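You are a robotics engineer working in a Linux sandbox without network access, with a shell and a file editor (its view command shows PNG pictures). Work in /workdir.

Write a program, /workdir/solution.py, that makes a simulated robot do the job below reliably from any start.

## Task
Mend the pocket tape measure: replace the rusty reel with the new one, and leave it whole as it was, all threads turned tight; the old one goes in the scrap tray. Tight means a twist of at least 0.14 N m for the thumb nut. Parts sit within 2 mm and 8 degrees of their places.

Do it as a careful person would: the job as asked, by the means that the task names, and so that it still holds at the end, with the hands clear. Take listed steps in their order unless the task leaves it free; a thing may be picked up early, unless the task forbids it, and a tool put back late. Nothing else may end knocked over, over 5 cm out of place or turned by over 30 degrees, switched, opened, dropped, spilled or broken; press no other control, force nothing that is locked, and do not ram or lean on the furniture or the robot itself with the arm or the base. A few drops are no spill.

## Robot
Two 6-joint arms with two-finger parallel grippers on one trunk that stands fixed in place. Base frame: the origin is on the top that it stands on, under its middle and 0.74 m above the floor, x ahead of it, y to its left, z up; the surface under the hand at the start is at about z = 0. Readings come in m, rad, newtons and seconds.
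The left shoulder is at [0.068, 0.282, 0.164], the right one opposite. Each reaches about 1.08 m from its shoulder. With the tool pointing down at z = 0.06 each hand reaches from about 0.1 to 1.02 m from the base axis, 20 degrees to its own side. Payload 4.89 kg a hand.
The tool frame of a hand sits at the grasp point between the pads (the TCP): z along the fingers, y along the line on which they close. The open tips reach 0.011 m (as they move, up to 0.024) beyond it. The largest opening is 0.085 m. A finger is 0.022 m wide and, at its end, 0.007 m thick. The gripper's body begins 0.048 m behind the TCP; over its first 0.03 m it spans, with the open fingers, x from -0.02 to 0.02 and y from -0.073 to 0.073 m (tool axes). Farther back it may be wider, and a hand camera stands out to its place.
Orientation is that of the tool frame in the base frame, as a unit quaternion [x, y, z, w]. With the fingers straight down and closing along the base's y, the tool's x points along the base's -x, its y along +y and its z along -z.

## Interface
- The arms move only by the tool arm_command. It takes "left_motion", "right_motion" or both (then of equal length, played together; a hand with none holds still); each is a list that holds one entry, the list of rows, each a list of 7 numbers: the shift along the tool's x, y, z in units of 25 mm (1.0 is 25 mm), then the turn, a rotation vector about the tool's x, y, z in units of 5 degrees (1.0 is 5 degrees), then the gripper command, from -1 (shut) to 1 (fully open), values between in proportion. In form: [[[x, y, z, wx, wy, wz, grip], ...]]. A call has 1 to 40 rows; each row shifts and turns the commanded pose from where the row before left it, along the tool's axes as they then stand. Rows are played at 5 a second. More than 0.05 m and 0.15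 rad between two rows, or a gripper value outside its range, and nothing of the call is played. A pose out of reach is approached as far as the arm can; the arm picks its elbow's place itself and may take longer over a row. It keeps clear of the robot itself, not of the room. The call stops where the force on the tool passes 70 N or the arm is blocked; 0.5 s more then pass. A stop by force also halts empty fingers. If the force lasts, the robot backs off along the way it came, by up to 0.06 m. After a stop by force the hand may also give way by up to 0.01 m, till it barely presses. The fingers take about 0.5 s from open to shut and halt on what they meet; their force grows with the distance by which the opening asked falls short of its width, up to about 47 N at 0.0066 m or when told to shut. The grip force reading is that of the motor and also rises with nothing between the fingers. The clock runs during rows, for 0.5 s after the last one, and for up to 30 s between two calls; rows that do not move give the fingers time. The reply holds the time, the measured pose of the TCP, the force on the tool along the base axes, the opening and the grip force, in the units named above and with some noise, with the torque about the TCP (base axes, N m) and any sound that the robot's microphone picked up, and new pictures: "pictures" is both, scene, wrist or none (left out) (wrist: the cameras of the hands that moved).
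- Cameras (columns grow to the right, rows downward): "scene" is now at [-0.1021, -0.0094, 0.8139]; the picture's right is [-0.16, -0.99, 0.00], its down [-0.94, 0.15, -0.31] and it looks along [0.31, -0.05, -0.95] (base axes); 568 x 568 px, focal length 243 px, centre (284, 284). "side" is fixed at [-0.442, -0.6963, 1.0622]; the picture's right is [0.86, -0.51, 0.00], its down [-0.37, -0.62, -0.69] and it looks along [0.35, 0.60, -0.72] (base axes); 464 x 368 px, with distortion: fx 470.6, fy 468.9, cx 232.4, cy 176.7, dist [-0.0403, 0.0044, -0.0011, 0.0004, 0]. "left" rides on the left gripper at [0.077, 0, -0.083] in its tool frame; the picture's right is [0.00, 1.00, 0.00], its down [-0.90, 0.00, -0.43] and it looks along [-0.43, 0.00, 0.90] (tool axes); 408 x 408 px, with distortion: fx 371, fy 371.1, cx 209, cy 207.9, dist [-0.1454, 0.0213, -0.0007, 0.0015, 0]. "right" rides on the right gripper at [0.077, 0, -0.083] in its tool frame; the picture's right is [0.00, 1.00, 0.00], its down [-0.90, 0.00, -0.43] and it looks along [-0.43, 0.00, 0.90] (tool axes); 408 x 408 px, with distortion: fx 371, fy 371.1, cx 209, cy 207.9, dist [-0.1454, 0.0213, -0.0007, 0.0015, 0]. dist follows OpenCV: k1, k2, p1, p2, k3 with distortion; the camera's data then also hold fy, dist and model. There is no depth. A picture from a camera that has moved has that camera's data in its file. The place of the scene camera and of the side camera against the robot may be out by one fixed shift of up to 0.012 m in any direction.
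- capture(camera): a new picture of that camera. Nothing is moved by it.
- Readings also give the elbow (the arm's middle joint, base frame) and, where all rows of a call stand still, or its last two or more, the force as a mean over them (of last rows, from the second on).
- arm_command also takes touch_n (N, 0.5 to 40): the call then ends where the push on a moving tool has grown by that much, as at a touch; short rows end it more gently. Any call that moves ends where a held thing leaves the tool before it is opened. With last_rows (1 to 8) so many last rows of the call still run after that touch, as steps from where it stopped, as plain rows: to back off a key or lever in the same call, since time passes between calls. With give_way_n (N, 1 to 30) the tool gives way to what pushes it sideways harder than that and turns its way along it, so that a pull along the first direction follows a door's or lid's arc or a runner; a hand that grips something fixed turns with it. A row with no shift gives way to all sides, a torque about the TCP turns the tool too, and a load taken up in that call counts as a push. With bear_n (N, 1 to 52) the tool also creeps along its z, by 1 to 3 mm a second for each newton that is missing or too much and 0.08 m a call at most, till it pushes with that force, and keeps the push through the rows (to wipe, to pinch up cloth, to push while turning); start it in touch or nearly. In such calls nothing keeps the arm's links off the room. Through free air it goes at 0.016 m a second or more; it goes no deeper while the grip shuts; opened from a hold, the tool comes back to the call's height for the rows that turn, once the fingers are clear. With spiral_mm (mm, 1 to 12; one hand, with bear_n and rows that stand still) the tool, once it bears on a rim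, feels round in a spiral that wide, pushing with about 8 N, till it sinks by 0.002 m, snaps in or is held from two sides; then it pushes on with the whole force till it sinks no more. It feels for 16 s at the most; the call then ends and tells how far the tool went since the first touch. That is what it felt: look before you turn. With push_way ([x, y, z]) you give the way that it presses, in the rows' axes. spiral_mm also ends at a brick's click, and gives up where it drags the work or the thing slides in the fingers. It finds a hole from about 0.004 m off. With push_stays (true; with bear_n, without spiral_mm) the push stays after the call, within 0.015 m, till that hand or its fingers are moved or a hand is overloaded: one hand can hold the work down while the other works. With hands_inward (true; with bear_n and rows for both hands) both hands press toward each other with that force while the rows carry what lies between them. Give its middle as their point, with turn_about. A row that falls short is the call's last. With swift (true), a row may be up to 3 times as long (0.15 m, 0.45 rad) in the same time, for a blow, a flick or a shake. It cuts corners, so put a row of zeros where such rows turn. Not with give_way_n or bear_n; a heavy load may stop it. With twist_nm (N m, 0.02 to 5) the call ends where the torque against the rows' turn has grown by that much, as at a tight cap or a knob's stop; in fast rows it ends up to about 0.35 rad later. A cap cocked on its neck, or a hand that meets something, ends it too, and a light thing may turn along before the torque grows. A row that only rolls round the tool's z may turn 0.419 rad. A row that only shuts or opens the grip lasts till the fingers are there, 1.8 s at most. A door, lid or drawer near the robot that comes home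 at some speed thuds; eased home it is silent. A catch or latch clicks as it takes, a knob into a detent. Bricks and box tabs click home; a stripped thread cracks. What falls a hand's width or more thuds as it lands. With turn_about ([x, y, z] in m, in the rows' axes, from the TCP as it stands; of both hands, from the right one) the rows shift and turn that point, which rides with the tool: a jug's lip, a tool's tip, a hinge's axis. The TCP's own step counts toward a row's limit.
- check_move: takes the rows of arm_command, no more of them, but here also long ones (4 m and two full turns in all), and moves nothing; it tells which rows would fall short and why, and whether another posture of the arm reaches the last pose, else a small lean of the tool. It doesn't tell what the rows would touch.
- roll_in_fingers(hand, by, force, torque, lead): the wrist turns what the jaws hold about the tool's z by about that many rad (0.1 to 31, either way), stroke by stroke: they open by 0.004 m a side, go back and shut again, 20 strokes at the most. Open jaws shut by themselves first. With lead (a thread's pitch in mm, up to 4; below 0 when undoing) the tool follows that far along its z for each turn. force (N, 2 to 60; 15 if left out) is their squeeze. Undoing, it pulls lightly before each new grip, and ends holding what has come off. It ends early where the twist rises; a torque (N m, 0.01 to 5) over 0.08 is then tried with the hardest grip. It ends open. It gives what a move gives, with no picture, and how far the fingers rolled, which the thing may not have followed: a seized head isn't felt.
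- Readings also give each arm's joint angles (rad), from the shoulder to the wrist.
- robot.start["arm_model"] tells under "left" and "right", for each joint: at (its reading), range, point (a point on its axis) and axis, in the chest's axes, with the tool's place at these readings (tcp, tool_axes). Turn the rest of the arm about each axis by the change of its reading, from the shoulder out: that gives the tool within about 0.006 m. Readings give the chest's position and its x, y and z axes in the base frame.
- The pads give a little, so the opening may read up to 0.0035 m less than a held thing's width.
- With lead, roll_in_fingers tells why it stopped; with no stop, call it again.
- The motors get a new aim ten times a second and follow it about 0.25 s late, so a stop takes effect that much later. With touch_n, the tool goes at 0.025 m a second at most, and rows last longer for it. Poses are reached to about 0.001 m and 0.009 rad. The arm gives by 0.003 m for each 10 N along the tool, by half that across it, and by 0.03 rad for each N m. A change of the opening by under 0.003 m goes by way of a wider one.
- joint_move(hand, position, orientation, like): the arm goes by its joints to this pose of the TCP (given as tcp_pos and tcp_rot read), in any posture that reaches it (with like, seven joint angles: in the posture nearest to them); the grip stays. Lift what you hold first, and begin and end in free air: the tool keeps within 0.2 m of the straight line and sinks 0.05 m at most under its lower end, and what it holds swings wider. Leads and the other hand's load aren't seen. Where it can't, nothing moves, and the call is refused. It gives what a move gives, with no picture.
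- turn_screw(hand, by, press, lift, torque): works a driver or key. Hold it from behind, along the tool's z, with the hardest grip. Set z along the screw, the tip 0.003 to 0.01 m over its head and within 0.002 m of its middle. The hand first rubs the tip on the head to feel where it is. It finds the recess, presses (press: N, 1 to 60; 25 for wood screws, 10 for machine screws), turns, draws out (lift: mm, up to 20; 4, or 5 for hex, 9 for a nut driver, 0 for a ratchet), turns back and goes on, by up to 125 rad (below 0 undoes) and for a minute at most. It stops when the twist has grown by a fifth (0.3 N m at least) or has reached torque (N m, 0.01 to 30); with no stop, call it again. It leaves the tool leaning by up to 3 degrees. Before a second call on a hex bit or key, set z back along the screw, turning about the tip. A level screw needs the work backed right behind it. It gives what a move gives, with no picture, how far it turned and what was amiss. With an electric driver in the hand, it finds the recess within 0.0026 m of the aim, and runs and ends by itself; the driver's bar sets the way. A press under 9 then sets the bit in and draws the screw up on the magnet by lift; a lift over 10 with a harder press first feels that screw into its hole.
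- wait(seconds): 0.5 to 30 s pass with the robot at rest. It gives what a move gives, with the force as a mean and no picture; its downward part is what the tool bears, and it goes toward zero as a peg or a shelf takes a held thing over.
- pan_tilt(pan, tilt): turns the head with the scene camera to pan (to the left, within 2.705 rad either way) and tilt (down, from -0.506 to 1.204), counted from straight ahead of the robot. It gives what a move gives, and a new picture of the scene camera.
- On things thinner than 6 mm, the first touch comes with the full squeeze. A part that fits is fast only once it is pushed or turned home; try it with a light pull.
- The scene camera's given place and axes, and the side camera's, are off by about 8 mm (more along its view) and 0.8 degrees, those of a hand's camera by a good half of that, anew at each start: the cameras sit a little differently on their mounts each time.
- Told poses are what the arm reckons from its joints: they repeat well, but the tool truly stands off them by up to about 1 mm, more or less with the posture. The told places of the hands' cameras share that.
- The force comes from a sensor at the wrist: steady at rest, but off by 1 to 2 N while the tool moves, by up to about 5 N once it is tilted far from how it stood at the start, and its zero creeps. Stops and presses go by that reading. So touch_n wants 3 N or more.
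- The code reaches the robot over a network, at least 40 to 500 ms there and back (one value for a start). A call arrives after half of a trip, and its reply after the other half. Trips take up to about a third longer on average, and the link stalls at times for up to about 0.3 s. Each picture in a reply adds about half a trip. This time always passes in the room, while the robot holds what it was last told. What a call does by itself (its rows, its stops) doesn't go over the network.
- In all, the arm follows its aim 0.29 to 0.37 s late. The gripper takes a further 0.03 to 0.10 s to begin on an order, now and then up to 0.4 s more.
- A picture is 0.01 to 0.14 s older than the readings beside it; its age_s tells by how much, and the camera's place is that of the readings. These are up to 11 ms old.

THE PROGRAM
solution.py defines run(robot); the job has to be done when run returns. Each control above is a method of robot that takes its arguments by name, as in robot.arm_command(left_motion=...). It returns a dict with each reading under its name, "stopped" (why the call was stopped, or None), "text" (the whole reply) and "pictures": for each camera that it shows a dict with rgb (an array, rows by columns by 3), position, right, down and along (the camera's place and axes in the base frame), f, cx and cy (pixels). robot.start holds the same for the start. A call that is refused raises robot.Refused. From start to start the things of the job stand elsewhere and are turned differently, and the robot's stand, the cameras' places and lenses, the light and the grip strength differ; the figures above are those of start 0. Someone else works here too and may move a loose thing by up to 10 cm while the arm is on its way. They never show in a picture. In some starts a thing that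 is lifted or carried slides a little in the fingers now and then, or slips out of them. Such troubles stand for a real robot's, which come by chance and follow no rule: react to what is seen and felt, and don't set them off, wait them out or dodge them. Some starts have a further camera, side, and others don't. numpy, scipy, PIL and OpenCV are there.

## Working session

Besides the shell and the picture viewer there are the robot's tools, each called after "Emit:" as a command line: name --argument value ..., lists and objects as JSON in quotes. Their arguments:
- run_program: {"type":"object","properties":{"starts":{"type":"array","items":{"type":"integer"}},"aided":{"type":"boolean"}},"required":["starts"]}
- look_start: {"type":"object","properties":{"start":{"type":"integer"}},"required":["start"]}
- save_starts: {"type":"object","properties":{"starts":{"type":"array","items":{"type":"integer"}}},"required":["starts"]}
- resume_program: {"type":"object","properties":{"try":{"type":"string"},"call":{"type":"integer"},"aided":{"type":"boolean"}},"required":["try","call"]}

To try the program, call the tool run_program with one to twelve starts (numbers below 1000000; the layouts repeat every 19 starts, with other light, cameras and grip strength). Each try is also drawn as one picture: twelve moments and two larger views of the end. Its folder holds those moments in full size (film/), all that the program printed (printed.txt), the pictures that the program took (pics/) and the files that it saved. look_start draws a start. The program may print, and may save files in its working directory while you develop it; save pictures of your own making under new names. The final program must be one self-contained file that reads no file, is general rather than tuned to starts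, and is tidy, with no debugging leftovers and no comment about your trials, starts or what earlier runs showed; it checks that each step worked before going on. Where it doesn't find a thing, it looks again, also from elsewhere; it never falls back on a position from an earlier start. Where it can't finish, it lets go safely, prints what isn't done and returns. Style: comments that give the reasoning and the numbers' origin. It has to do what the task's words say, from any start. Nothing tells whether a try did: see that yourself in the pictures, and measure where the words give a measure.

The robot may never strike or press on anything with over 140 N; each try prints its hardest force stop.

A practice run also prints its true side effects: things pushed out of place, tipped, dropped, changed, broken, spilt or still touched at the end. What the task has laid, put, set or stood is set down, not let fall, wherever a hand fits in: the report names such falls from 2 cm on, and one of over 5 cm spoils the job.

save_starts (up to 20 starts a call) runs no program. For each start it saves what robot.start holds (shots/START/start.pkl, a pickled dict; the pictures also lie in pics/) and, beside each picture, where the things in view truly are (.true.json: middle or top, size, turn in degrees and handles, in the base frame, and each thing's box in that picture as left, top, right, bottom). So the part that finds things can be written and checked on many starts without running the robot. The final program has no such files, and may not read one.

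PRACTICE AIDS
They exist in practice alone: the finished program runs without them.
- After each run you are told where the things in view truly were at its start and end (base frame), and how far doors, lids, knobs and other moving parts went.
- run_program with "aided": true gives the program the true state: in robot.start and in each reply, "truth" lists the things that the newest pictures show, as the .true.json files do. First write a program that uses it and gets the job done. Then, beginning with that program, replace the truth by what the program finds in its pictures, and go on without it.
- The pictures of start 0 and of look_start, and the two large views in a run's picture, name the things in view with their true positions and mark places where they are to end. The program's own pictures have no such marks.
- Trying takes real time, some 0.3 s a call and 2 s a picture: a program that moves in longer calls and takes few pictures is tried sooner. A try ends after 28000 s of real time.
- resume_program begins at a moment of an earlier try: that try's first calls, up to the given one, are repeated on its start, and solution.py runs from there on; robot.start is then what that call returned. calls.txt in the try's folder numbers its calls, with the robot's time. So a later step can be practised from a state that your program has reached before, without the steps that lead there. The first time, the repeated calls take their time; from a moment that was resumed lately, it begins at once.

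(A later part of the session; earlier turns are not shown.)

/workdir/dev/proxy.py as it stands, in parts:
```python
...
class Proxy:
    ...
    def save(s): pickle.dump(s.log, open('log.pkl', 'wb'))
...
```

```bash
cd /workdir; sed -n 561,1100p src/d_job.py
```

```text
        self.held_pixel = np.full(2, np.inf)    # what is held askew is not measured again
        self.slant, under = (0.0, 0.0), part.look.top / 2
        if grip.tipped and not by_faces:
            # The bank is toward the side that brings the top up. A tipped part rests on a corner.
            self.slant = (grip.tipped[0], grip.tipped[1] * np.sign(np.sin(state[3] - facing)))
            under = 0.0105 if part is self.nut else 0.0235
        middle = hand.axes.T @ (to_base(part.look.top / 2 * UP, part.place) - hand.position)
        self.held_at = np.r_[tool_axes(pose((0, 0), 0, 0, *self.slant)) @ middle - under * UP, -turn]
        self.lift(CARRY + (0.008 if grip.tipped else part.look.radius * np.linalg.norm(part.place[TILT_X:])))
        part.blocked = []
        hand.travel(pose(hand.state, hand.state[2], hand.state[3]), hand.state[2])
        self.lay_aside(part.place)
        if grip.lean:
            part.facing = hand.state[3]


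# --------------------------------------------------------------------------------------
# The job. The case is light and loose. While the nut runs free, the hand that turns it also presses
# it on the table, whose friction holds about 0.007 N m for each newton. That cannot tighten it, for
# the nut slides in the pads from 13 N on; so for the last part the other hand pins the case.
# --------------------------------------------------------------------------------------

RUN_PRESS = 10                          # holds against the free thread, which takes 0.03 N m
THREAD_TURNS, LOOSE_NUT = 6.1, 0.031    # the nut is off after that many turns, and then rests at this height
TIGHT = 0.14 + 0.06                     # what the task asks, and twice the error of the torque reading
FIRM = 0.3                              # a little under the twist at which the pads ride over the nut's corners
# The holder's shut fingers come from the side and set their lower edge on the cover's square corner,
# the only spot that is far enough from the nut. Banked by 50 degrees, its upper knuckle clears the
# other gripper by 2 cm and its lower one a tray's rim by 1 cm. 30 N hold over 0.3 N m.
CORNER, PIN_RADIUS, PIN_BANK, PIN_FORCE = rad(-43), 0.034, rad(50), 30
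ROOMY = 0.55                            # over half of all yaws: room for half a turn, and for one of two opposite grips
SWING = rad(45)                         # of the hand beside the holder: one flat of the eight-sided nut


@dataclass
class Stance:
    """How both hands stand to tighten the nut."""
    turner: Hand
    yaw: float          # of the turner, in the middle of its swing
    toward: float       # the direction from the nut to the holder
    turn: float         # how far the case must first be turned clockwise to bring its corner there
    pin: np.ndarray     # the holder's state at the touch
    ready: np.ndarray   # its upright state, with the wrist in the same place, from which it swings in
    room: float
    merit: float


class Job(Bench):
    """The steps of the repair and how far they have got."""

    def __init__(self, robot):
        super().__init__(robot)
        self.home = None            # where the tape measure lay
        self.nut_top = None         # TCP height at which shut fingers touched the seated nut
        self.turns_out = 0.0
        self.tried = []             # stances that did not work
        self.nut_on = True
        self.stuck = False          # the nut is too tight for one hand to undo
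        self.scrapped = self.renewed = self.jammed = self.shut = self.tight = self.shifted = self.finished = False

    def begin(self):
        for hand in self.hands:
            hand.rise(TRAVEL_Z + 0.02, 0.045)
        self.hand.other.park()
        views = self.survey()
        for part in (self.new, self.case, self.tray):
            found = self.rough(views, part, (0.12, 0), 0.42)
            part.place = found[0][2] if found else None

    def inspect(self, part=None):
        """See where the case is and what is on it; a part named is on it and gets its place from it."""
        self.locate(self.case)
        self.nut_on = self.case.look is CLOSED_CASE and nut_shows(self.views[0], self.case.place)
        self.case.grip = BY_NUT if self.nut_on else BY_POST
        self.renewed |= self.case.look is NEW_IN_CASE
        if self.home is None:
            self.home = self.case.place.copy()
        if part:
            part.place = self.seat(part)

    def seat(self, part):
        foot = {self.nut: LOOSE_NUT, self.cover: CASE_RIM}.get(part, CASE_FLOOR)
        return self.case.place + [0, 0, foot, 0, 0, 0]

    def step(self):
        """Look at the case, and do what its state calls for next."""
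        if self.bare is None:
            self.begin()
        if self.case.place is not None and self.home is None:
            self.use(self.roomier_hand())
        if self.fallen:
            return self.recover(self.fallen)
        self.inspect()
        look, place = self.case.look, self.case.place
        self.shut &= self.nut_on
        if self.tight:
            self.put_back()
        elif (self.shut or self.stuck) and self.stance(place):
            self.use_both_hands(self.stance(place))
        elif self.room(self.roomier_hand(), place) < ROOMY or self.nut_on and not self.stance(place):
            self.shifted = True
            self.move_aside(self.case, place, lambda _: self.inspect())
        elif self.nut_on and self.room(self.hand, place) < ROOMY:
            self.use(self.hand.other)
        elif self.nut_on:
            self.screw_home() if self.renewed and not self.jammed else self.unscrew()
        elif look is CLOSED_CASE:
            self.fit_part(self.nut) if self.renewed and not self.jammed else self.take_cover_off()
        elif look is NEW_IN_CASE:
            self.jammed = False
            self.fit_part(self.cover)
        elif look is RUSTY_IN_CASE or not self.scrapped:
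            self.scrap()
        else:
            self.fit_part(self.new)

    def recover(self, part):
        """See how a fallen part lies, and put that right unless it lies flat and free."""
        if part is self.nut:
            self.inspect()
            # From one side a nut that lies beside the post may look like one that is on it.
            part.apart = not (self.nut_on and nut_shows(self.look(self.case.place, turn=np.pi), self.case.place))
            part.looks = [NUT, FALLEN_NUT]
        if part.apart:
            self.locate(part)
            look, place = part.look, part.place
            if part.tumbled and not (look is FALLEN_NUT and part.grip is UPTURNED_NUT_GRIP):
                part.grip = part.tumbled[look]
            askew = look.radius * np.linalg.norm(place[TILT_X:]) > 0.002 or place[Z] > TRAY_FLOOR + 0.003
            if part.grip.tipped or askew or self.hemmed_in(part):
                state = self.askew_way(part)
                if state is not None:
                    self.shifted |= part is self.case
                    self.pick_out(part, state)
                elif part.grip.tipped or askew:
                    self.use(self.hand.other)
                    raise Trouble(f"no room to take the {part.name}")
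            if part.grip.tipped:
                return      # the next look shows how it has come to lie
        elif part is self.nut:
            part.grip = NUT_GRIP
        self.fallen = None

    def hemmed_in(self, part):
        """Whether a part that lies flat, and has to be taken again, has something beside it that is in the way."""
        if part is self.case or part is self.rusty and self.in_tray():
            return False
        points = around(part.look, part.place)
        # The fingers that take a reel from the grey tray pass over its low rim.
        in_grey_tray = part.grip is REEL_GRIP and share(self.views, "grey", points) > 0.5
        return not in_grey_tray and self.seen_free(points) < 0.85

    def roomier_hand(self):
        return max((self.hand, self.hand.other),
                   key=lambda hand: min(self.room(hand, self.case.place), 0.7) + 0.05 * (hand is self.hand))

    # ---- the nut
    def sweep(self):
        """The lowest and highest yaw between which the hand can turn on the nut."""
        yaws = self.hand.yaws(self.case.place)
        states = [pose(self.case.place, BY_NUT.height - 0.005, yaw) for yaw in yaws]
        yaws = longest_run(yaws, self.hand.column_clearance(states, BY_NUT.opening) > 0.002)
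        if len(yaws) < 20:
            raise Trouble("no room to turn the nut")
        return yaws[0], yaws[-1]

    def grip_nut(self, yaw):
        """Take hold of the nut where it sits on the post."""
        hand = self.hand
        state = pose(self.case.place, BY_NUT.height + 0.0005, yaw)
        hand.opening = BY_NUT.opening
        above = pose(state, HOVER_Z, hand.state[3])
        if hand.state[2] < HOVER_Z + 0.005 and distance(hand.state, state) < 0.004:
            hand.run(hand.line(above) + hand.roll(yaw - above[3]))
        else:
            hand.travel(pose(state, HOVER_Z, yaw))
        if hand.run(hand.line(state, 0.004) + hand.still(), touch_n=5):
            raise Trouble("the fingers did not get down to the nut")
        hand.fingers(0)
        if abs(hand.width - BY_NUT.width) > 0.003:
            raise Trouble("the grip on the nut failed")

    def release_nut(self):
        """A press leaves the true aim unknown by some mm; in free air the measured pose tells it again."""
        hand = self.hand
        hand.unload()
        hand.fingers(BY_NUT.opening)
        hand.rise(HOVER_Z)
        hand.trust_readings(1)

    def stroke(self, way):
        """One stroke on the nut, off (1) or on (-1). Returns how far it went on its thread, and how far
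        the case turned along instead."""
        hand, before = self.hand, self.case.place[YAW]
        low, high = self.sweep()
        # Strokes that are no multiple of a half turn centre the nut from ever other sides.
        angle = max(angle for angle in rad([90, 135, 225, 270, 315]) if angle <= high - low)
        self.grip_nut(low if way > 0 else high)
        # The still rows give the press time to build up.
        stopped = hand.run(hand.still(4) + hand.roll(way * angle), bear_n=RUN_PRESS)
        if stopped:
            raise Trouble(f"turning the nut was stopped ({stopped})")
        self.release_nut()
        self.inspect()
        along = (way * (self.case.place[YAW] - before) + rad(20)) % (2 * np.pi) - rad(20)
        self.turns_out += way * (angle - along) / (2 * np.pi)
        return angle - along, along

    def turn_case(self, angle):
        """With no press on it the case follows the nut."""
        low, high = self.sweep()
        angle = np.clip(angle, low - high, high - low)
        self.grip_nut(np.clip(self.hand.state[3], max(low, low - angle), min(high, high - angle)))
        self.hand.run(self.hand.roll(angle, 0.2))
        self.release_nut()

    def touch_nut(self):
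        """The height at which shut fingers touch the top of the nut."""
        hand = self.hand
        hand.rise(HOVER_Z)
        hand.opening = 0
        hand.travel(pose(self.case.place, HOVER_Z, np.clip(hand.state[3], *self.sweep())))
        seated = NUT_SEAT + NUT_HEIGHT + tip_reach(0)
        touched = hand.feel_down(seated + 0.008, seated - 0.004)
        height = hand.position[2]
        hand.rise(HOVER_Z)
        if not touched:
            raise Trouble("the nut was not felt")
        return height

    def case_hangs(self):
        """Whether the held nut is on its thread: then a short lift takes the case along, which is set down again."""
        hand = self.hand
        hand.unload()
        hand.rise(hand.state[2] + 0.006, 0.003)
        view = View(hand)
        lying, lifted = (measure([view], CLOSED_CASE, raised(self.case.place, by))[1] for by in (0, 0.006))
        if lifted > lying:
            hand.feel_down(hand.state[2], hand.state[2] - 0.009)
        return lifted > lying

    def unscrew(self):
        """Turn the nut off its thread and lay it aside."""
        hand, nut = self.hand, self.nut
        if self.nut_top is None:
            self.nut_top = self.touch_nut()
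        while self.turns_out < THREAD_TURNS + 0.6:
            self.stuck = self.stroke(1)[0] < rad(30)
            if self.stuck or not self.nut_on:
                return
        nut.place = self.seat(nut)
        self.take(nut, pose(nut.place, LOOSE_NUT + NUT_GRIP.height, hand.state[3]))
        if self.case_hangs():
            self.let_go()
            self.turns_out = 0.0
            raise Trouble("the nut was not off yet")
        self.case.looks = [CLOSED_CASE, RUSTY_IN_CASE, EMPTY_CASE, NEW_IN_CASE]
        self.lift()
        self.lay_aside(self.case.place)

    def screw_home(self):
        """Run the nut down until the case turns along with it, and check that it is as low as it was."""
        while self.turns_out > -3:
            went, along = self.stroke(-1)
            if not self.nut_on:
                return
            if went < rad(30) or along > rad(45) and self.turns_out < 1:
                break
        self.turns_out = 0.0
        self.jammed = self.touch_nut() > self.nut_top + 0.0013
        if self.jammed:
            raise Trouble("the nut does not go down")
        self.shut = True

    def stance(self, place, margin=0.002):
        """The best way for both hands to meet at the case, or None. The case can be turned to suit it."""
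        toward, sides = (grid.ravel() for grid in np.meshgrid(rad(np.arange(0.0, 360, 7.5)), [1, -1]))
        # The fingertips are wide enough for a corner that is 9 degrees off.
        turns = (place[YAW] + CORNER - toward) % (2 * np.pi)
        turns[abs(wrap(turns)) < rad(9)] = 0
        pins = np.array([pose(place[:3] + PIN_RADIUS * unit(angle), NUT_SEAT, angle + side * np.pi / 2,
                              bank=side * PIN_BANK) for angle, side in zip(toward, sides)])
        axes = tool_axes(pins)
        pins[:, :3] -= tip_reach(0) * axes[..., 2] + FINGER_THICKNESS * sides[:, None] * axes[..., 1]
        wrists = pins[:, :3] - WRIST_TO_TCP * axes[..., 2]
        stances = []
        for turner in [hand for hand in self.hands if self.room(hand, place) > 0.4]:
            holder = turner.other
            pins[:, 3] = holder.in_range(pins[:, 3], wrists)
            ready = np.array([pose(wrist, HOVER_Z, yaw) for wrist, yaw in zip(wrists, pins[:, 3])])
            work = np.array([pose(place, BY_NUT.height, yaw) for yaw in turner.in_range(toward + np.pi, place)])
            room = [FAR_X - wrists[:, 0]]
            room += [holder.clearance(states, 0, work, True) for states in np.linspace(pins, ready, 4)[:3]]
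            room += [holder.clearance(raised(ready, by), 0, work) for by in np.linspace(0, TRAVEL_Z - HOVER_Z, 4)]
            for swing in (-0.55 * SWING, 0.55 * SWING):
                swung = work + [0, 0, 0, swing, 0, 0]
                room += [turner.clearance(swung, BY_NUT.opening, pins, True),
                         turner.column_clearance(swung, BY_NUT.opening)]
            room = np.min(room, 0)
            # 25 mm of room are plenty; what spares a turn of the case or a change of hands is worth some of it.
            merit = np.minimum(room, 0.025) - 0.005 * (turns > 0) - 0.0003 * turns - 0.01 * (turner is not self.hand)
            for tried in self.tried:
                merit -= 0.025 * (tried.turner is turner) * (abs(wrap(toward - tried.toward)) < rad(25))
            stances += [Stance(turner, work[k, 3], toward[k], turns[k], pins[k].copy(), ready[k], room[k], merit[k])
                        for k in np.flatnonzero(room > margin)]
        return max(stances, key=lambda stance: stance.merit, default=None)

    def suits(self, part, spot):
        return part is not self.case or (max(self.room(hand, spot) for hand in self.hands) > ROOMY + 0.1
                                         and self.stance(np.r_[spot, 0], 0.01) is not None)

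    def use_both_hands(self, stance):
        """Tighten the nut, or break it loose, while the other hand pins the case."""
        hand, holder = self.hand, self.hand.other
        if stance.turner is not hand:
            return self.use(stance.turner)
        if stance.turn:
            return self.turn_case(-stance.turn)     # clockwise, which cannot loosen the nut
        self.tried.append(stance)
        self.stuck = False
        self.grip_nut(stance.yaw + SWING / 2)
        holder.opening = 0
        try:
            holder.travel(pose(stance.ready, TRAVEL_Z, stance.ready[3]), TRAVEL_Z)
            holder.travel(stance.ready)
            self.pin_case(holder, stance.pin)
            worked = self.tighten(stance.yaw) if self.shut else self.loosen(stance.yaw)
            self.tight = worked and self.shut
        finally:
            hand.fingers(0.025)
            if abs(holder.state[5]) > 0.03:
                holder.rise(stance.pin[2] + 0.008, 0.005)
                holder.run(holder.line(stance.ready, 0.02))
                holder.trust_readings(1)
            holder.travel(pose(holder.state, max(TRAVEL_Z, holder.state[2]), holder.state[3]))
            holder.park()
            self.release_nut()
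        if not worked:
            raise Trouble("the nut did not get tight" if self.shut else "the nut did not come loose")
        self.tried.pop()

    def pin_case(self, holder, pin):
        """Swing the holder in, feel for the cover and press on it. The arm's give keeps up the press."""
        over = raised(pin, 0.008)
        stopped = holder.run(holder.line(0.85 * over + 0.15 * holder.state, 0.02) + holder.still(2))
        stopped = stopped or holder.run(holder.line(over, 0.004) + holder.still(2), touch_n=6)
        if stopped or np.linalg.norm(holder.position - over[:3]) > 0.003:
            raise Trouble(f"the {holder.name} hand did not get to the cover")
        zero = holder.push      # the reading is off by some N at this bank
        touched = holder.run(holder.line(raised(pin, -0.006), 0.0012) + holder.still(), touch_n=4)
        if not touched or abs(holder.position[2] - pin[2]) > 0.003:
            raise Trouble(f"the {holder.name} hand did not meet the cover")
        for _ in range(3):
            missing = PIN_FORCE - (holder.push - zero)
            holder.run(holder.line(raised(holder.state, -GIVE * missing), 0.002) + holder.still())
        if abs(holder.position[2] - pin[2]) > 0.005 or holder.push - zero < 0.7 * PIN_FORCE:
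            raise Trouble(f"the {holder.name} hand slid off the cover")

    def loosen(self, yaw):
        """Two strokes take the nut well past the part of the thread that binds."""
        hand, pinned = self.hand, self.hand.other.push
        for _ in range(2):
            hand.fingers(0.025)
            hand.run(hand.roll(yaw - SWING / 2 - hand.state[3]))
            hand.fingers(0)
            if hand.run(hand.roll(SWING, SWING / 10)) or hand.other.push < 0.4 * pinned or not hand.holding:
                return False
        return True

    def tighten(self, yaw):
        """Turn in small steps, with no press that would add friction, until the nut is tight.

        The nut may catch early and then go on, so the first stroke is always made in full. A weak grip
        may never reach the firm twist; then the nut has to bear the tight one in three strokes.
        """
        hand, pinned, peaks = self.hand, self.hand.other.push, []
        while len(peaks) < 12 and sum(peak > TIGHT for peak in peaks) < 3:
            hand.fingers(0.025)
            hand.run(hand.roll(yaw + SWING / 2 - hand.state[3]))
            zero = hand.twist_at_rest(3)
            hand.fingers(0)
            peaks.append(0.0)
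            for _ in range(10):
                if hand.run(hand.roll(-SWING / 10)) or hand.other.push < 0.4 * pinned or not hand.holding:
                    return False
                if hand.reading("moment")[2] - zero > TIGHT:
                    peaks[-1] = max(peaks[-1], hand.twist_at_rest() - zero)
                if peaks[-1] > FIRM and len(peaks) > 1:
                    return True
        return peaks[-1] > TIGHT

    # ---- the other parts
    def take_cover_off(self):
        self.cover.place, self.cover.apart = self.seat(self.cover), False
        self.move_aside(self.cover, self.case.place, self.inspect)

    def tray_goal(self):
        """The tray's middle, or if that is cramped a spot as far off it as the open fingers allow."""
        spots = np.r_[self.tray.place[:2], TRAY_FLOOR] + np.r_[[[0, 0, 0]], circle(0.012, 8)[0]]
        return max(spots, key=lambda spot: min(0.008, max(
            self.put_states(hand, REEL_GRIP, spot, ANY_TURN, 0.0)[1].max() for hand in self.hands)))

    def in_tray(self):
        """The middle of a reel in the tray lies within 57 mm of the tray's, that of one beside it beyond 87."""
        return self.tray.place is not None and distance(self.rusty.place, self.tray.place) < 0.07

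    def scrap(self):
        """Set the rusty reel down in the tray, and see that it lies there."""
        rusty = self.rusty
        rusty.apart = self.case.look is not RUSTY_IN_CASE
        self.locate_tray()
        if rusty.apart:
            self.locate(rusty)
            self.scrapped = self.in_tray()
            if self.scrapped:
                return
        goal = self.tray_goal()
        put = self.fetch(rusty, goal, LEANS, self.locate if rusty.apart else self.inspect)
        state = self.state_for(goal, put)
        view, _ = self.view_past_load(state)
        if share([view], "red", disc(self.tray.place, 0, 0.05, TRAY_FLOOR)) < 0.85:
            raise Trouble("the scrap tray is no longer there")
        self.set_down(state)
        rusty.apart = True
        self.locate(rusty)
        self.scrapped = self.in_tray()

    def fit_part(self, part):
        """Bring a part over the post and lower it to its seat."""
        part.apart = True
        size = 3 if part is self.nut else 6
        put = self.fetch(part, self.seat(part)[:size], [0.0], self.locate)
        hand = self.hand
        view, firm = self.view_past_load(self.state_for(self.seat(part)[:size], put))
        if not firm:
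            raise Trouble(f"the {part.name} slid in the fingers")
        place, agree = fit([view], self.case.look, self.case.place, (X, Y, YAW), (10, 6, 3, 2))
        if agree < 0.4 or distance(place, self.case.place) > 0.006:
            raise Trouble("the case is no longer there")
        self.case.place = place
        seat = self.seat(part)[:size]
        state = self.state_for(seat, put)
        self.carry(state)
        self.lower_to_seat(state, state[2] + POST_TOP + 0.002 - seat[Z])
        part.apart = False
        if part is self.nut:
            self.turns_out = THREAD_TURNS
        self.let_go()

    def lower_to_seat(self, state, over_post):
        """The cover has 0.3 mm of play on the lip, less than the arm has in its joints. A part that rests
        too high is wiggled under a press too light to drag the case, until it drops in."""
        hand, part = self.hand, self.held
        hand.run(hand.line(pose(state, over_post, state[3]), 0.004) + hand.still())
        touched = hand.feel_down(over_post, state[2] - 0.004)
        for radius in (0.0015, 0.002, 0.0025, 0):
            gap = hand.position[2] - state[2]
            if not hand.holding:
                raise Trouble(f"the {part.name} slipped out")
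            if not touched or gap < -0.002:
                if part is self.nut:    # its faces look alike, but upside down it does not take the thread
                    self.fallen, part.grip = part, UPTURNED_NUT_GRIP
                raise Trouble(f"the {part.name} did not meet its seat")
            # Under half of the step: a cover that is not in rests 2.3 mm higher, a nut on the post's end 3 mm.
            if gap < (0.0014 if part is self.nut else 0.001):
                return
            if radius:
                hand.run(hand.still(2) + hand.wiggle(radius), bear_n=3)
        if not (part is self.nut and self.case_hangs()):
            raise Trouble(f"the {part.name} stuck {1000 * gap:.0f} mm over its seat")

    def put_back(self):
        """Lay the tape measure as it lay: tightening has turned it, and it may have been moved for room."""
        case = self.case
        miss = wrap(self.home[YAW] - case.place[YAW])
        if not self.shifted or distance(self.home, case.place) < 0.01:
            self.finished = abs(miss) < rad(8)
            if not self.finished:
                self.turn_case(miss)
            return
        for hand in (self.hand, self.hand.other):
            for part_of_turn in (1, 0.5, 0):
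                goal = np.r_[self.home[:3], case.place[YAW] + part_of_turn * miss, 0, 0]
                way = self.way(hand, case, goal)
                if way and hand is not self.hand:
                    return self.use(hand)
                if way:
                    self.take(case, way[0])
                    self.lift()
                    return self.set_down(self.state_for(goal, way[1]))
        raise Trouble("neither hand can put the tape measure back")

    # ---- the whole
    def make_safe(self):
        """Put down what is held and get the hand clear of the table."""
        hand = self.hand
        hand.unload()
        if self.held and hand.holding:
            with going_on():
                self.lift()
                self.lay_aside(self.case.place)
        if self.held and hand.holding:
            # Failing that it is let go where it comes to rest, even with the case hanging on it.
            hand.feel_down(hand.state[2], tip_reach(0))
            hand.unload()
            self.shifted = True
        if self.held:
            self.fallen, self.held.place, self.held.apart = self.held, self.held_place(), True
        self.held, hand.load = None, 0.0
        if hand.opening == 0:
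            hand.fingers(min(hand.width + 0.015, FULL_OPENING))
        hand.rise(HOVER_Z)

    def not_done(self):
        return [text for done, text in (
            (self.scrapped, "the rusty reel is not in the scrap tray"), (self.renewed, "the new reel is not in"),
            (self.shut, "the tape measure is not screwed shut"), (self.tight, "the nut is not tight"),
            (self.finished, "the tape measure may not lie as it lay")) if not done]


def run(robot):
    job, troubles, repeats = Job(robot), [], 0
    # The job takes 10 to 20 steps, and each slip adds 3 or 4.
    for _ in range(60):
        try:
            job.make_safe()
            if repeats in (3, 6):       # the other hand sees and reaches things differently
                job.use(job.hand.other)
            repeats = 0
            job.step()
        except Exception as trouble:    # whatever it was, the next step begins with a safe hand and a new look
            print("Trouble:", trouble)
            troubles.append(str(trouble))
            repeats = troubles.count(str(trouble))
        if job.finished or repeats >= 8:
            break
    with going_on():
        job.make_safe()
        job.hand.to_gate()
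    print("Not done: " + "; ".join(job.not_done()) if job.not_done() else "The tape measure is mended.")
```

Emit:
run_program --starts '[115,117,118,119,120,121,124,125,126,127,128,129]'

```text
start 115: the program ran to its end; ended at 799 s after 409 calls; force stops 0; side effects: none; picture: runs/037_start115/film.png
truly, at the start (base frame, m): new reel middle [0.252, 0.226, 0.009], turned 102.0 degrees; tape measure cover middle [0.13, 0.106, 0.018], turned -145.0 degrees; thumb nut middle [0.131, 0.107, 0.031], turned -145.0 degrees; scrap tray top [0.156, -0.105, 0.004], turned -104.0 degrees; pocket tape measure leaflet middle [0.414, 0.06, 0.133], turned -94.0 degrees
truly, at the end (base frame, m): new reel middle [0.127, 0.112, 0.012], turned -150.0 degrees; tape measure cover middle [0.134, 0.112, 0.018], turned -151.0 degrees; thumb nut middle [0.135, 0.113, 0.031], turned 7.0 degrees; rusty reel middle [0.16, -0.109, 0.013], turned -57.0 degrees; scrap tray top [0.156, -0.105, 0.004], turned -104.0 degrees; scrap tray middle [0.156, -0.105, 0.013], turned -104.0 degrees; pocket tape measure leaflet middle [0.414, 0.06, 0.133], turned -94.0 degrees
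Trouble: the new reel slipped out
Trouble: the thumb nut slipped out
The tape measure is mended.

start 117: the program ran to its end; ended at 1173 s after 641 calls; force stops 0; side effects: none; picture: runs/037_start117/film.png
truly, at the start (base frame, m): tape measure case middle [0.125, -0.03, 0.017], turned 42.0 degrees; new reel middle [0.024, -0.107, 0.009], turned 67.0 degrees; tape measure cover middle [0.125, -0.03, 0.018], turned 42.0 degrees; thumb nut middle [0.124, -0.031, 0.031], turned 42.0 degrees; scrap tray top [0.028, 0.182, 0.004], turned 64.0 degrees
truly, at the end (base frame, m): tape measure case middle [0.125, -0.03, 0.017], turned 43.0 degrees; new reel middle [0.132, -0.028, 0.012], turned 44.0 degrees; tape measure cover middle [0.124, -0.03, 0.018], turned 43.0 degrees; thumb nut middle [0.124, -0.031, 0.031], turned 18.0 degrees; rusty reel middle [0.043, 0.193, 0.013], turned 19.0 degrees; scrap tray top [0.028, 0.182, 0.004], turned 64.0 degrees; refill tray middle [0.054, -0.269, 0.006], turned 100.0 degrees
Trouble: the new reel slipped out
Trouble: the right hand lost its load at [ 0.111 -0.014]
The tape measure is mended.

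start 118: the program ran to its end; ended at 805 s after 447 calls; force stops 0; side effects: none; picture: runs/037_start118/film.png
truly, at the start (base frame, m): tape measure case middle [0.199, 0.024, 0.017], turned -74.0 degrees; new reel middle [0.234, 0.156, 0.009], turned -34.0 degrees; tape measure cover middle [0.199, 0.024, 0.018], turned -74.0 degrees; thumb nut middle [0.198, 0.025, 0.031], turned -74.0 degrees; scrap tray top [0.068, -0.188, 0.004], turned -103.0 degrees; pocket tape measure leaflet middle [0.411, 0.066, 0.133], turned -87.0 degrees
truly, at the end (base frame, m): tape measure case middle [0.207, 0.021, 0.017], turned -76.0 degrees; new reel middle [0.206, 0.014, 0.012], turned -79.0 degrees; tape measure cover middle [0.207, 0.021, 0.018], turned -76.0 degrees; thumb nut middle [0.207, 0.022, 0.031], turned 82.0 degrees; rusty reel middle [0.07, -0.193, 0.013], turned -54.0 degrees; scrap tray top [0.068, -0.188, 0.004], turned -103.0 degrees; pocket tape measure leaflet middle [0.411, 0.066, 0.133], turned -87.0 degrees; refill tray middle [0.096, 0.255, 0.006], turned -109.0 degrees
The tape measure is mended.

start 119: the program ran to its end; ended at 708 s after 415 calls; force stops 0; side effects: none; picture: runs/037_start119/film.png
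truly, at the start (base frame, m): tape measure case middle [0.136, 0.026, 0.017], turned -75.0 degrees; new reel middle [0.206, 0.122, 0.009], turned -30.0 degrees; tape measure cover middle [0.136, 0.026, 0.018], turned -75.0 degrees; thumb nut middle [0.136, 0.027, 0.031], turned -75.0 degrees; scrap tray top [0.108, -0.17, 0.004], turned -80.0 degrees; pocket tape measure leaflet middle [0.406, 0.002, 0.133], turned -101.0 degrees
truly, at the end (base frame, m): tape measure case middle [0.137, 0.026, 0.017], turned -75.0 degrees; new reel middle [0.136, 0.02, 0.012], turned -76.0 degrees; tape measure cover middle [0.137, 0.026, 0.018], turned -75.0 degrees; thumb nut middle [0.137, 0.027, 0.031], turned -53.0 degrees; rusty reel middle [0.113, -0.159, 0.013], turned 82.0 degrees; scrap tray top [0.108, -0.17, 0.004], turned -80.0 degrees; pocket tape measure leaflet middle [0.406, 0.002, 0.133], turned -101.0 degrees; scrap tray middle [0.108, -0.17, 0.013], turned -80.0 degrees
The tape measure is mended.

start 120: the program ran to its end; ended at 668 s after 364 calls; force stops 0; side effects: none; picture: runs/037_start120/film.png
truly, at the start (base frame, m): tape measure case middle [0.24, 0.034, 0.017], turned -69.0 degrees; new reel middle [0.225, 0.133, 0.009], turned 30.0 degrees; tape measure cover middle [0.24, 0.034, 0.018], turned -69.0 degrees; thumb nut middle [0.239, 0.035, 0.031], turned -69.0 degrees; rusty reel middle [0.239, 0.027, 0.012], turned -69.0 degrees; pocket tape measure leaflet middle [0.427, 0.079, 0.133], turned -97.0 degrees
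truly, at the end (base frame, m): tape measure case middle [0.254, 0.042, 0.017], turned -69.0 degrees; new reel middle [0.253, 0.034, 0.012], turned -69.0 degrees; tape measure cover middle [0.254, 0.042, 0.018], turned -69.0 degrees; thumb nut middle [0.254, 0.043, 0.031], turned 43.0 degrees; rusty reel middle [0.095, -0.144, 0.013], turned 63.0 degrees; scrap tray middle [0.091, -0.149, 0.013], turned -116.0 degrees; pocket tape measure leaflet middle [0.427, 0.079, 0.133], turned -97.0 degrees
The tape measure is mended.

start 121: the program ran to its end; ended at 755 s after 449 calls; force stops 0; side effects: none; picture: runs/037_start121/film.png
truly, at the start (base frame, m): tape measure case middle [0.05, 0.126, 0.017], turned -85.0 degrees; new reel middle [0.172, 0.068, 0.009], turned -151.0 degrees; tape measure cover middle [0.05, 0.126, 0.018], turned -85.0 degrees; thumb nut middle [0.05, 0.127, 0.031], turned -85.0 degrees; scrap tray top [0.114, -0.127, 0.004], turned -104.0 degrees
truly, at the end (base frame, m): tape measure case middle [0.054, 0.122, 0.017], turned -87.0 degrees; new reel middle [0.051, 0.115, 0.012], turned -85.0 degrees; tape measure cover middle [0.054, 0.122, 0.018], turned -87.0 degrees; thumb nut middle [0.054, 0.123, 0.031], turned 160.0 degrees; rusty reel middle [0.122, -0.132, 0.013], turned -51.0 degrees; scrap tray top [0.114, -0.127, 0.004], turned -104.0 degrees; pocket tape measure leaflet middle [0.372, 0.12, 0.133], turned -89.0 degrees; refill tray middle [0.045, 0.284, 0.006], turned -77.0 degrees
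Trouble: the thumb nut slid in the fingers
Trouble: the thumb nut slid in the fingers
Trouble: the left hand lost its load at [0.039 0.077]
The tape measure is mended.

start 124: the program ran to its end; ended at 1009 s after 579 calls; force stops 0; side effects: none; picture: runs/037_start124/film.png
truly, at the start (base frame, m): tape measure case middle [0.146, 0.025, 0.017], turned -122.0 degrees; new reel middle [0.246, -0.016, 0.009], turned -144.0 degrees; tape measure cover middle [0.146, 0.025, 0.018], turned -122.0 degrees; thumb nut middle [0.146, 0.026, 0.031], turned -122.0 degrees; scrap tray top [0.078, -0.17, 0.004], turned -120.0 degrees; pocket tape measure leaflet middle [0.419, 0.063, 0.133], turned -86.0 degrees
truly, at the end (base frame, m): tape measure case middle [0.151, 0.035, 0.017], turned -124.0 degrees; new reel middle [0.145, 0.032, 0.012], turned -127.0 degrees; tape measure cover middle [0.151, 0.035, 0.018], turned -124.0 degrees; thumb nut middle [0.152, 0.036, 0.031], turned -56.0 degrees; rusty reel middle [0.072, -0.19, 0.013], turned -67.0 degrees; scrap tray top [0.072, -0.179, 0.004], turned -123.0 degrees; pocket tape measure leaflet middle [0.419, 0.063, 0.133], turned -86.0 degrees; refill tray middle [0.167, 0.235, 0.006], turned -74.0 degrees
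Trouble: the right hand lost its load at [0.142 0.1  ]
Trouble: the rusty reel slipped out
Trouble: the right hand lost its load at [ 0.124 -0.14 ]
Trouble: the thumb nut slid in the fingers
Trouble: the thumb nut did not meet its seat
The tape measure is mended.

start 125: the simulator could not run this start; take another

start 126: the program ran to its end; ended at 646 s after 420 calls; force stops 0; side effects: none; picture: runs/037_start126/film.png
truly, at the start (base frame, m): tape measure case middle [0.14, 0.042, 0.017], turned -94.0 degrees; new reel middle [0.253, 0.023, 0.009], turned -66.0 degrees; tape measure cover middle [0.14, 0.042, 0.018], turned -94.0 degrees; thumb nut middle [0.141, 0.043, 0.031], turned -94.0 degrees; scrap tray top [0.129, -0.146, 0.004], turned -74.0 degrees; pocket tape measure leaflet middle [0.419, 0.152, 0.133], turned -86.0 degrees
truly, at the end (base frame, m): tape measure case middle [0.148, 0.035, 0.017], turned -94.0 degrees; new reel middle [0.144, 0.028, 0.012], turned -95.0 degrees; tape measure cover middle [0.148, 0.035, 0.018], turned -94.0 degrees; thumb nut middle [0.148, 0.036, 0.031], turned 108.0 degrees; rusty reel middle [0.131, -0.151, 0.013], turned -56.0 degrees; scrap tray top [0.129, -0.146, 0.004], turned -74.0 degrees; scrap tray middle [0.129, -0.146, 0.013], turned -74.0 degrees
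The tape measure is mended.

start 127: the program ran to its end; ended at 998 s after 539 calls; force stops 0; side effects: none; picture: runs/037_start127/film.png
truly, at the start (base frame, m): tape measure case middle [0.007, 0.107, 0.017], turned -39.0 degrees; new reel middle [0.171, 0.177, 0.009], turned 84.0 degrees; tape measure cover middle [0.007, 0.107, 0.018], turned -39.0 degrees; thumb nut middle [0.006, 0.108, 0.031], turned -39.0 degrees; scrap tray top [0.044, -0.139, 0.004], turned -89.0 degrees; pocket tape measure leaflet middle [0.367, 0.089, 0.133], turned -105.0 degrees
truly, at the end (base frame, m): tape measure case middle [0.008, 0.108, 0.017], turned -38.0 degrees; new reel middle [0.011, 0.102, 0.012], turned -37.0 degrees; tape measure cover middle [0.009, 0.108, 0.018], turned -37.0 degrees; thumb nut middle [0.008, 0.109, 0.031], turned -97.0 degrees; rusty reel middle [0.036, -0.133, 0.013], turned 166.0 degrees; scrap tray top [0.044, -0.139, 0.004], turned -89.0 degrees; pocket tape measure leaflet middle [0.367, 0.089, 0.133], turned -105.0 degrees; refill tray middle [0.039, 0.25, 0.006], turned -108.0 degrees
Trouble: the thumb nut slid in the fingers
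The tape measure is mended.

start 128: the program ran to its end; ended at 1001 s after 563 calls; force stops 0; side effects: none; picture: runs/037_start128/film.png
truly, at the start (base frame, m): tape measure case middle [0.224, 0.129, 0.017], turned -122.0 degrees; new reel middle [0.234, -0.015, 0.009], turned -161.0 degrees; tape measure cover middle [0.224, 0.129, 0.018], turned -122.0 degrees; thumb nut middle [0.225, 0.13, 0.031], turned -122.0 degrees; scrap tray top [0.142, -0.169, 0.004], turned -121.0 degrees; pocket tape measure leaflet middle [0.421, 0.034, 0.133], turned -92.0 degrees
truly, at the end (base frame, m): tape measure case middle [0.218, 0.14, 0.017], turned -122.0 degrees; new reel middle [0.212, 0.137, 0.012], turned -120.0 degrees; tape measure cover middle [0.218, 0.14, 0.018], turned -122.0 degrees; thumb nut middle [0.219, 0.141, 0.031], turned 171.0 degrees; rusty reel middle [0.146, -0.173, 0.013], turned -55.0 degrees; scrap tray top [0.142, -0.169, 0.004], turned -121.0 degrees; pocket tape measure leaflet middle [0.421, 0.034, 0.133], turned -92.0 degrees; scrap tray middle [0.142, -0.169, 0.013], turned -121.0 degrees
Trouble: the right hand lost its load at [0.246 0.229]
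Trouble: the thumb nut did not meet its seat
The tape measure is mended.

start 129: the program ran to its end; ended at 646 s after 399 calls; force stops 0; side effects: none; picture: runs/037_start129/film.png
truly, at the start (base frame, m): tape measure case middle [0.228, 0.094, 0.017], turned -121.0 degrees; new reel middle [0.11, 0.208, 0.013], turned -165.0 degrees; tape measure cover middle [0.228, 0.094, 0.018], turned -121.0 degrees; thumb nut middle [0.229, 0.095, 0.031], turned -121.0 degrees; scrap tray top [0.126, -0.172, 0.004], turned -80.0 degrees; pocket tape measure leaflet middle [0.403, 0.045, 0.133], turned -85.0 degrees
truly, at the end (base frame, m): tape measure case middle [0.227, 0.093, 0.017], turned -121.0 degrees; new reel middle [0.222, 0.089, 0.012], turned -119.0 degrees; tape measure cover middle [0.227, 0.093, 0.018], turned -121.0 degrees; thumb nut middle [0.228, 0.095, 0.031], turned 82.0 degrees; rusty reel middle [0.129, -0.175, 0.013], turned -57.0 degrees; scrap tray top [0.126, -0.172, 0.004], turned -80.0 degrees; pocket tape measure leaflet middle [0.403, 0.045, 0.133], turned -85.0 degrees; scrap tray middle [0.126, -0.172, 0.013], turned -80.0 degrees
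The tape measure is mended.
```

View /workdir/runs/037_start124/film.png

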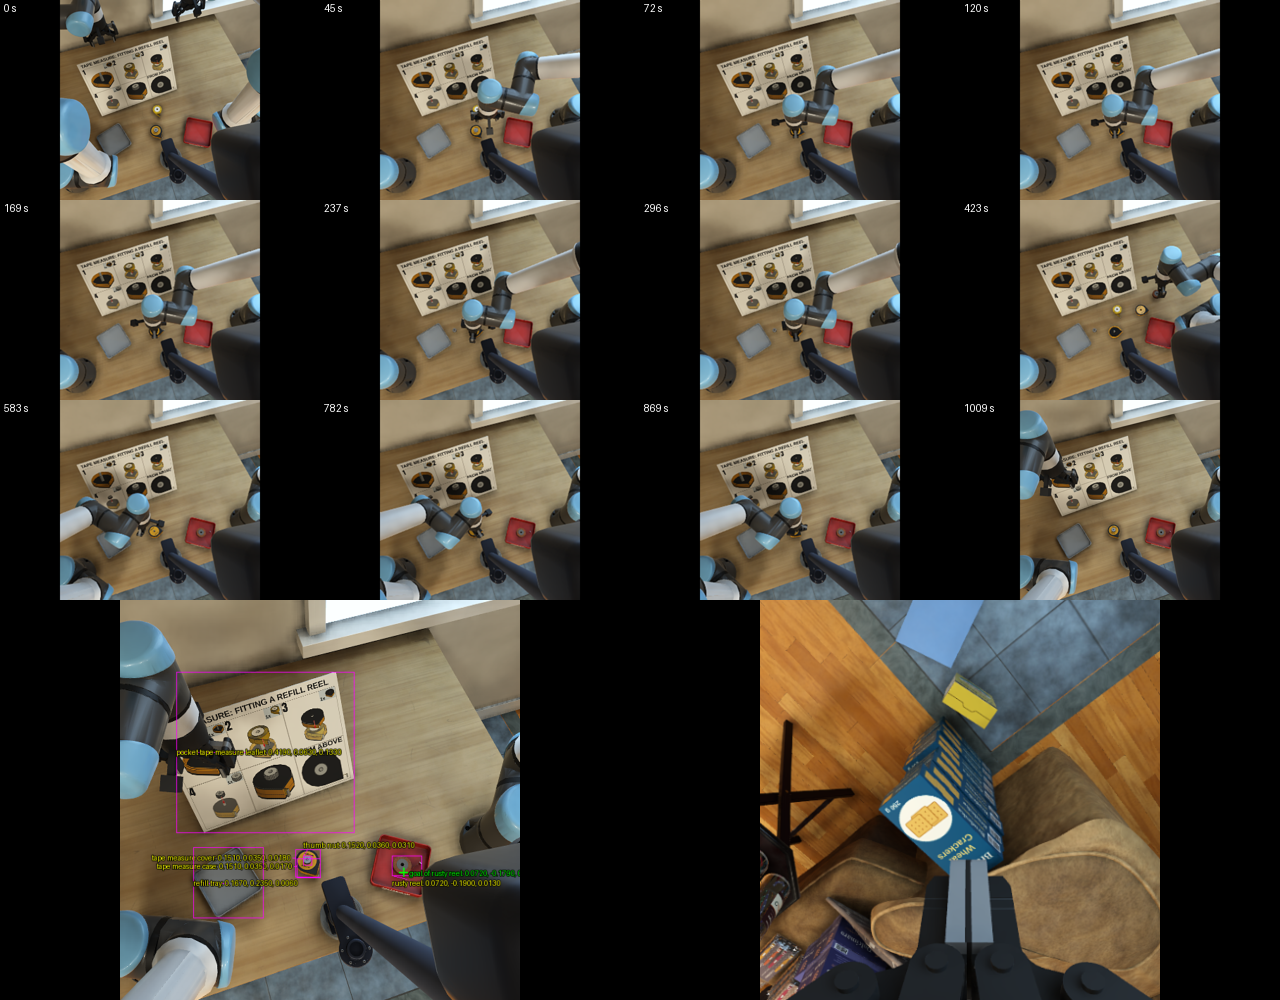

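```bash
cd /workdir; cp solution.py dev/solution_037.py; ls runs/037_start124; for s in 115 117 121 124 127 128; do echo == $s; cat runs/037_start$s/printed.txt | head -20; done; tail -5 runs/037_start124/calls.txt | cut -c1-250
```

```text
calls.txt
film
film.png
pics
printed.txt
solution.py
== 115
Trouble: the new reel slipped out
Trouble: the thumb nut slipped out
The tape measure is mended.
== 117
Trouble: the new reel slipped out
Trouble: the right hand lost its load at [ 0.111 -0.014]
The tape measure is mended.
== 121
Trouble: the thumb nut slid in the fingers
Trouble: the thumb nut slid in the fingers
Trouble: the left hand lost its load at [0.039 0.077]
The tape measure is mended.
== 124
Trouble: the right hand lost its load at [0.142 0.1  ]
Trouble: the rusty reel slipped out
Trouble: the right hand lost its load at [ 0.124 -0.14 ]
Trouble: the thumb nut slid in the fingers
Trouble: the thumb nut did not meet its seat
The tape measure is mended.
== 127
Trouble: the thumb nut slid in the fingers
The tape measure is mended.
== 128
Trouble: the right hand lost its load at [0.246 0.229]
Trouble: the thumb nut did not meet its seat
The tape measure is mended.
575 1001.1 s arm_command
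576 1002.2 s arm_command
577 1003.3 s arm_command
578 1003.4 s capture
579 1008.7 s arm_command
```

```bash
cd /workdir; cat > /tmp/ends.py <<'E'
import sys,glob
from PIL import Image, ImageDraw
fs=sorted(glob.glob(f'runs/{sys.argv[1]}_start*/film.png'))
W=400
m=Image.new('RGB',(W*4,W*((len(fs)+3)//4)))
for i,f in enumerate(fs):
    im=Image.open(f).convert('RGB')
    c=im.crop((0,600,640,1000))
    import numpy as np
    a=np.array(c).sum((0,2))>0
    xs=np.flatnonzero(a)
    c=c.crop((xs[0],0,xs[-1],400)).resize((W,W))
    ImageDraw.Draw(c).text((4,4),f.split('/')[1],fill=(255,255,255))
    m.paste(c,((i%4)*W,(i//4)*W))
m.save('/tmp/ends.png')
E
python3 /tmp/ends.py 037
```

```text
(no output)
```

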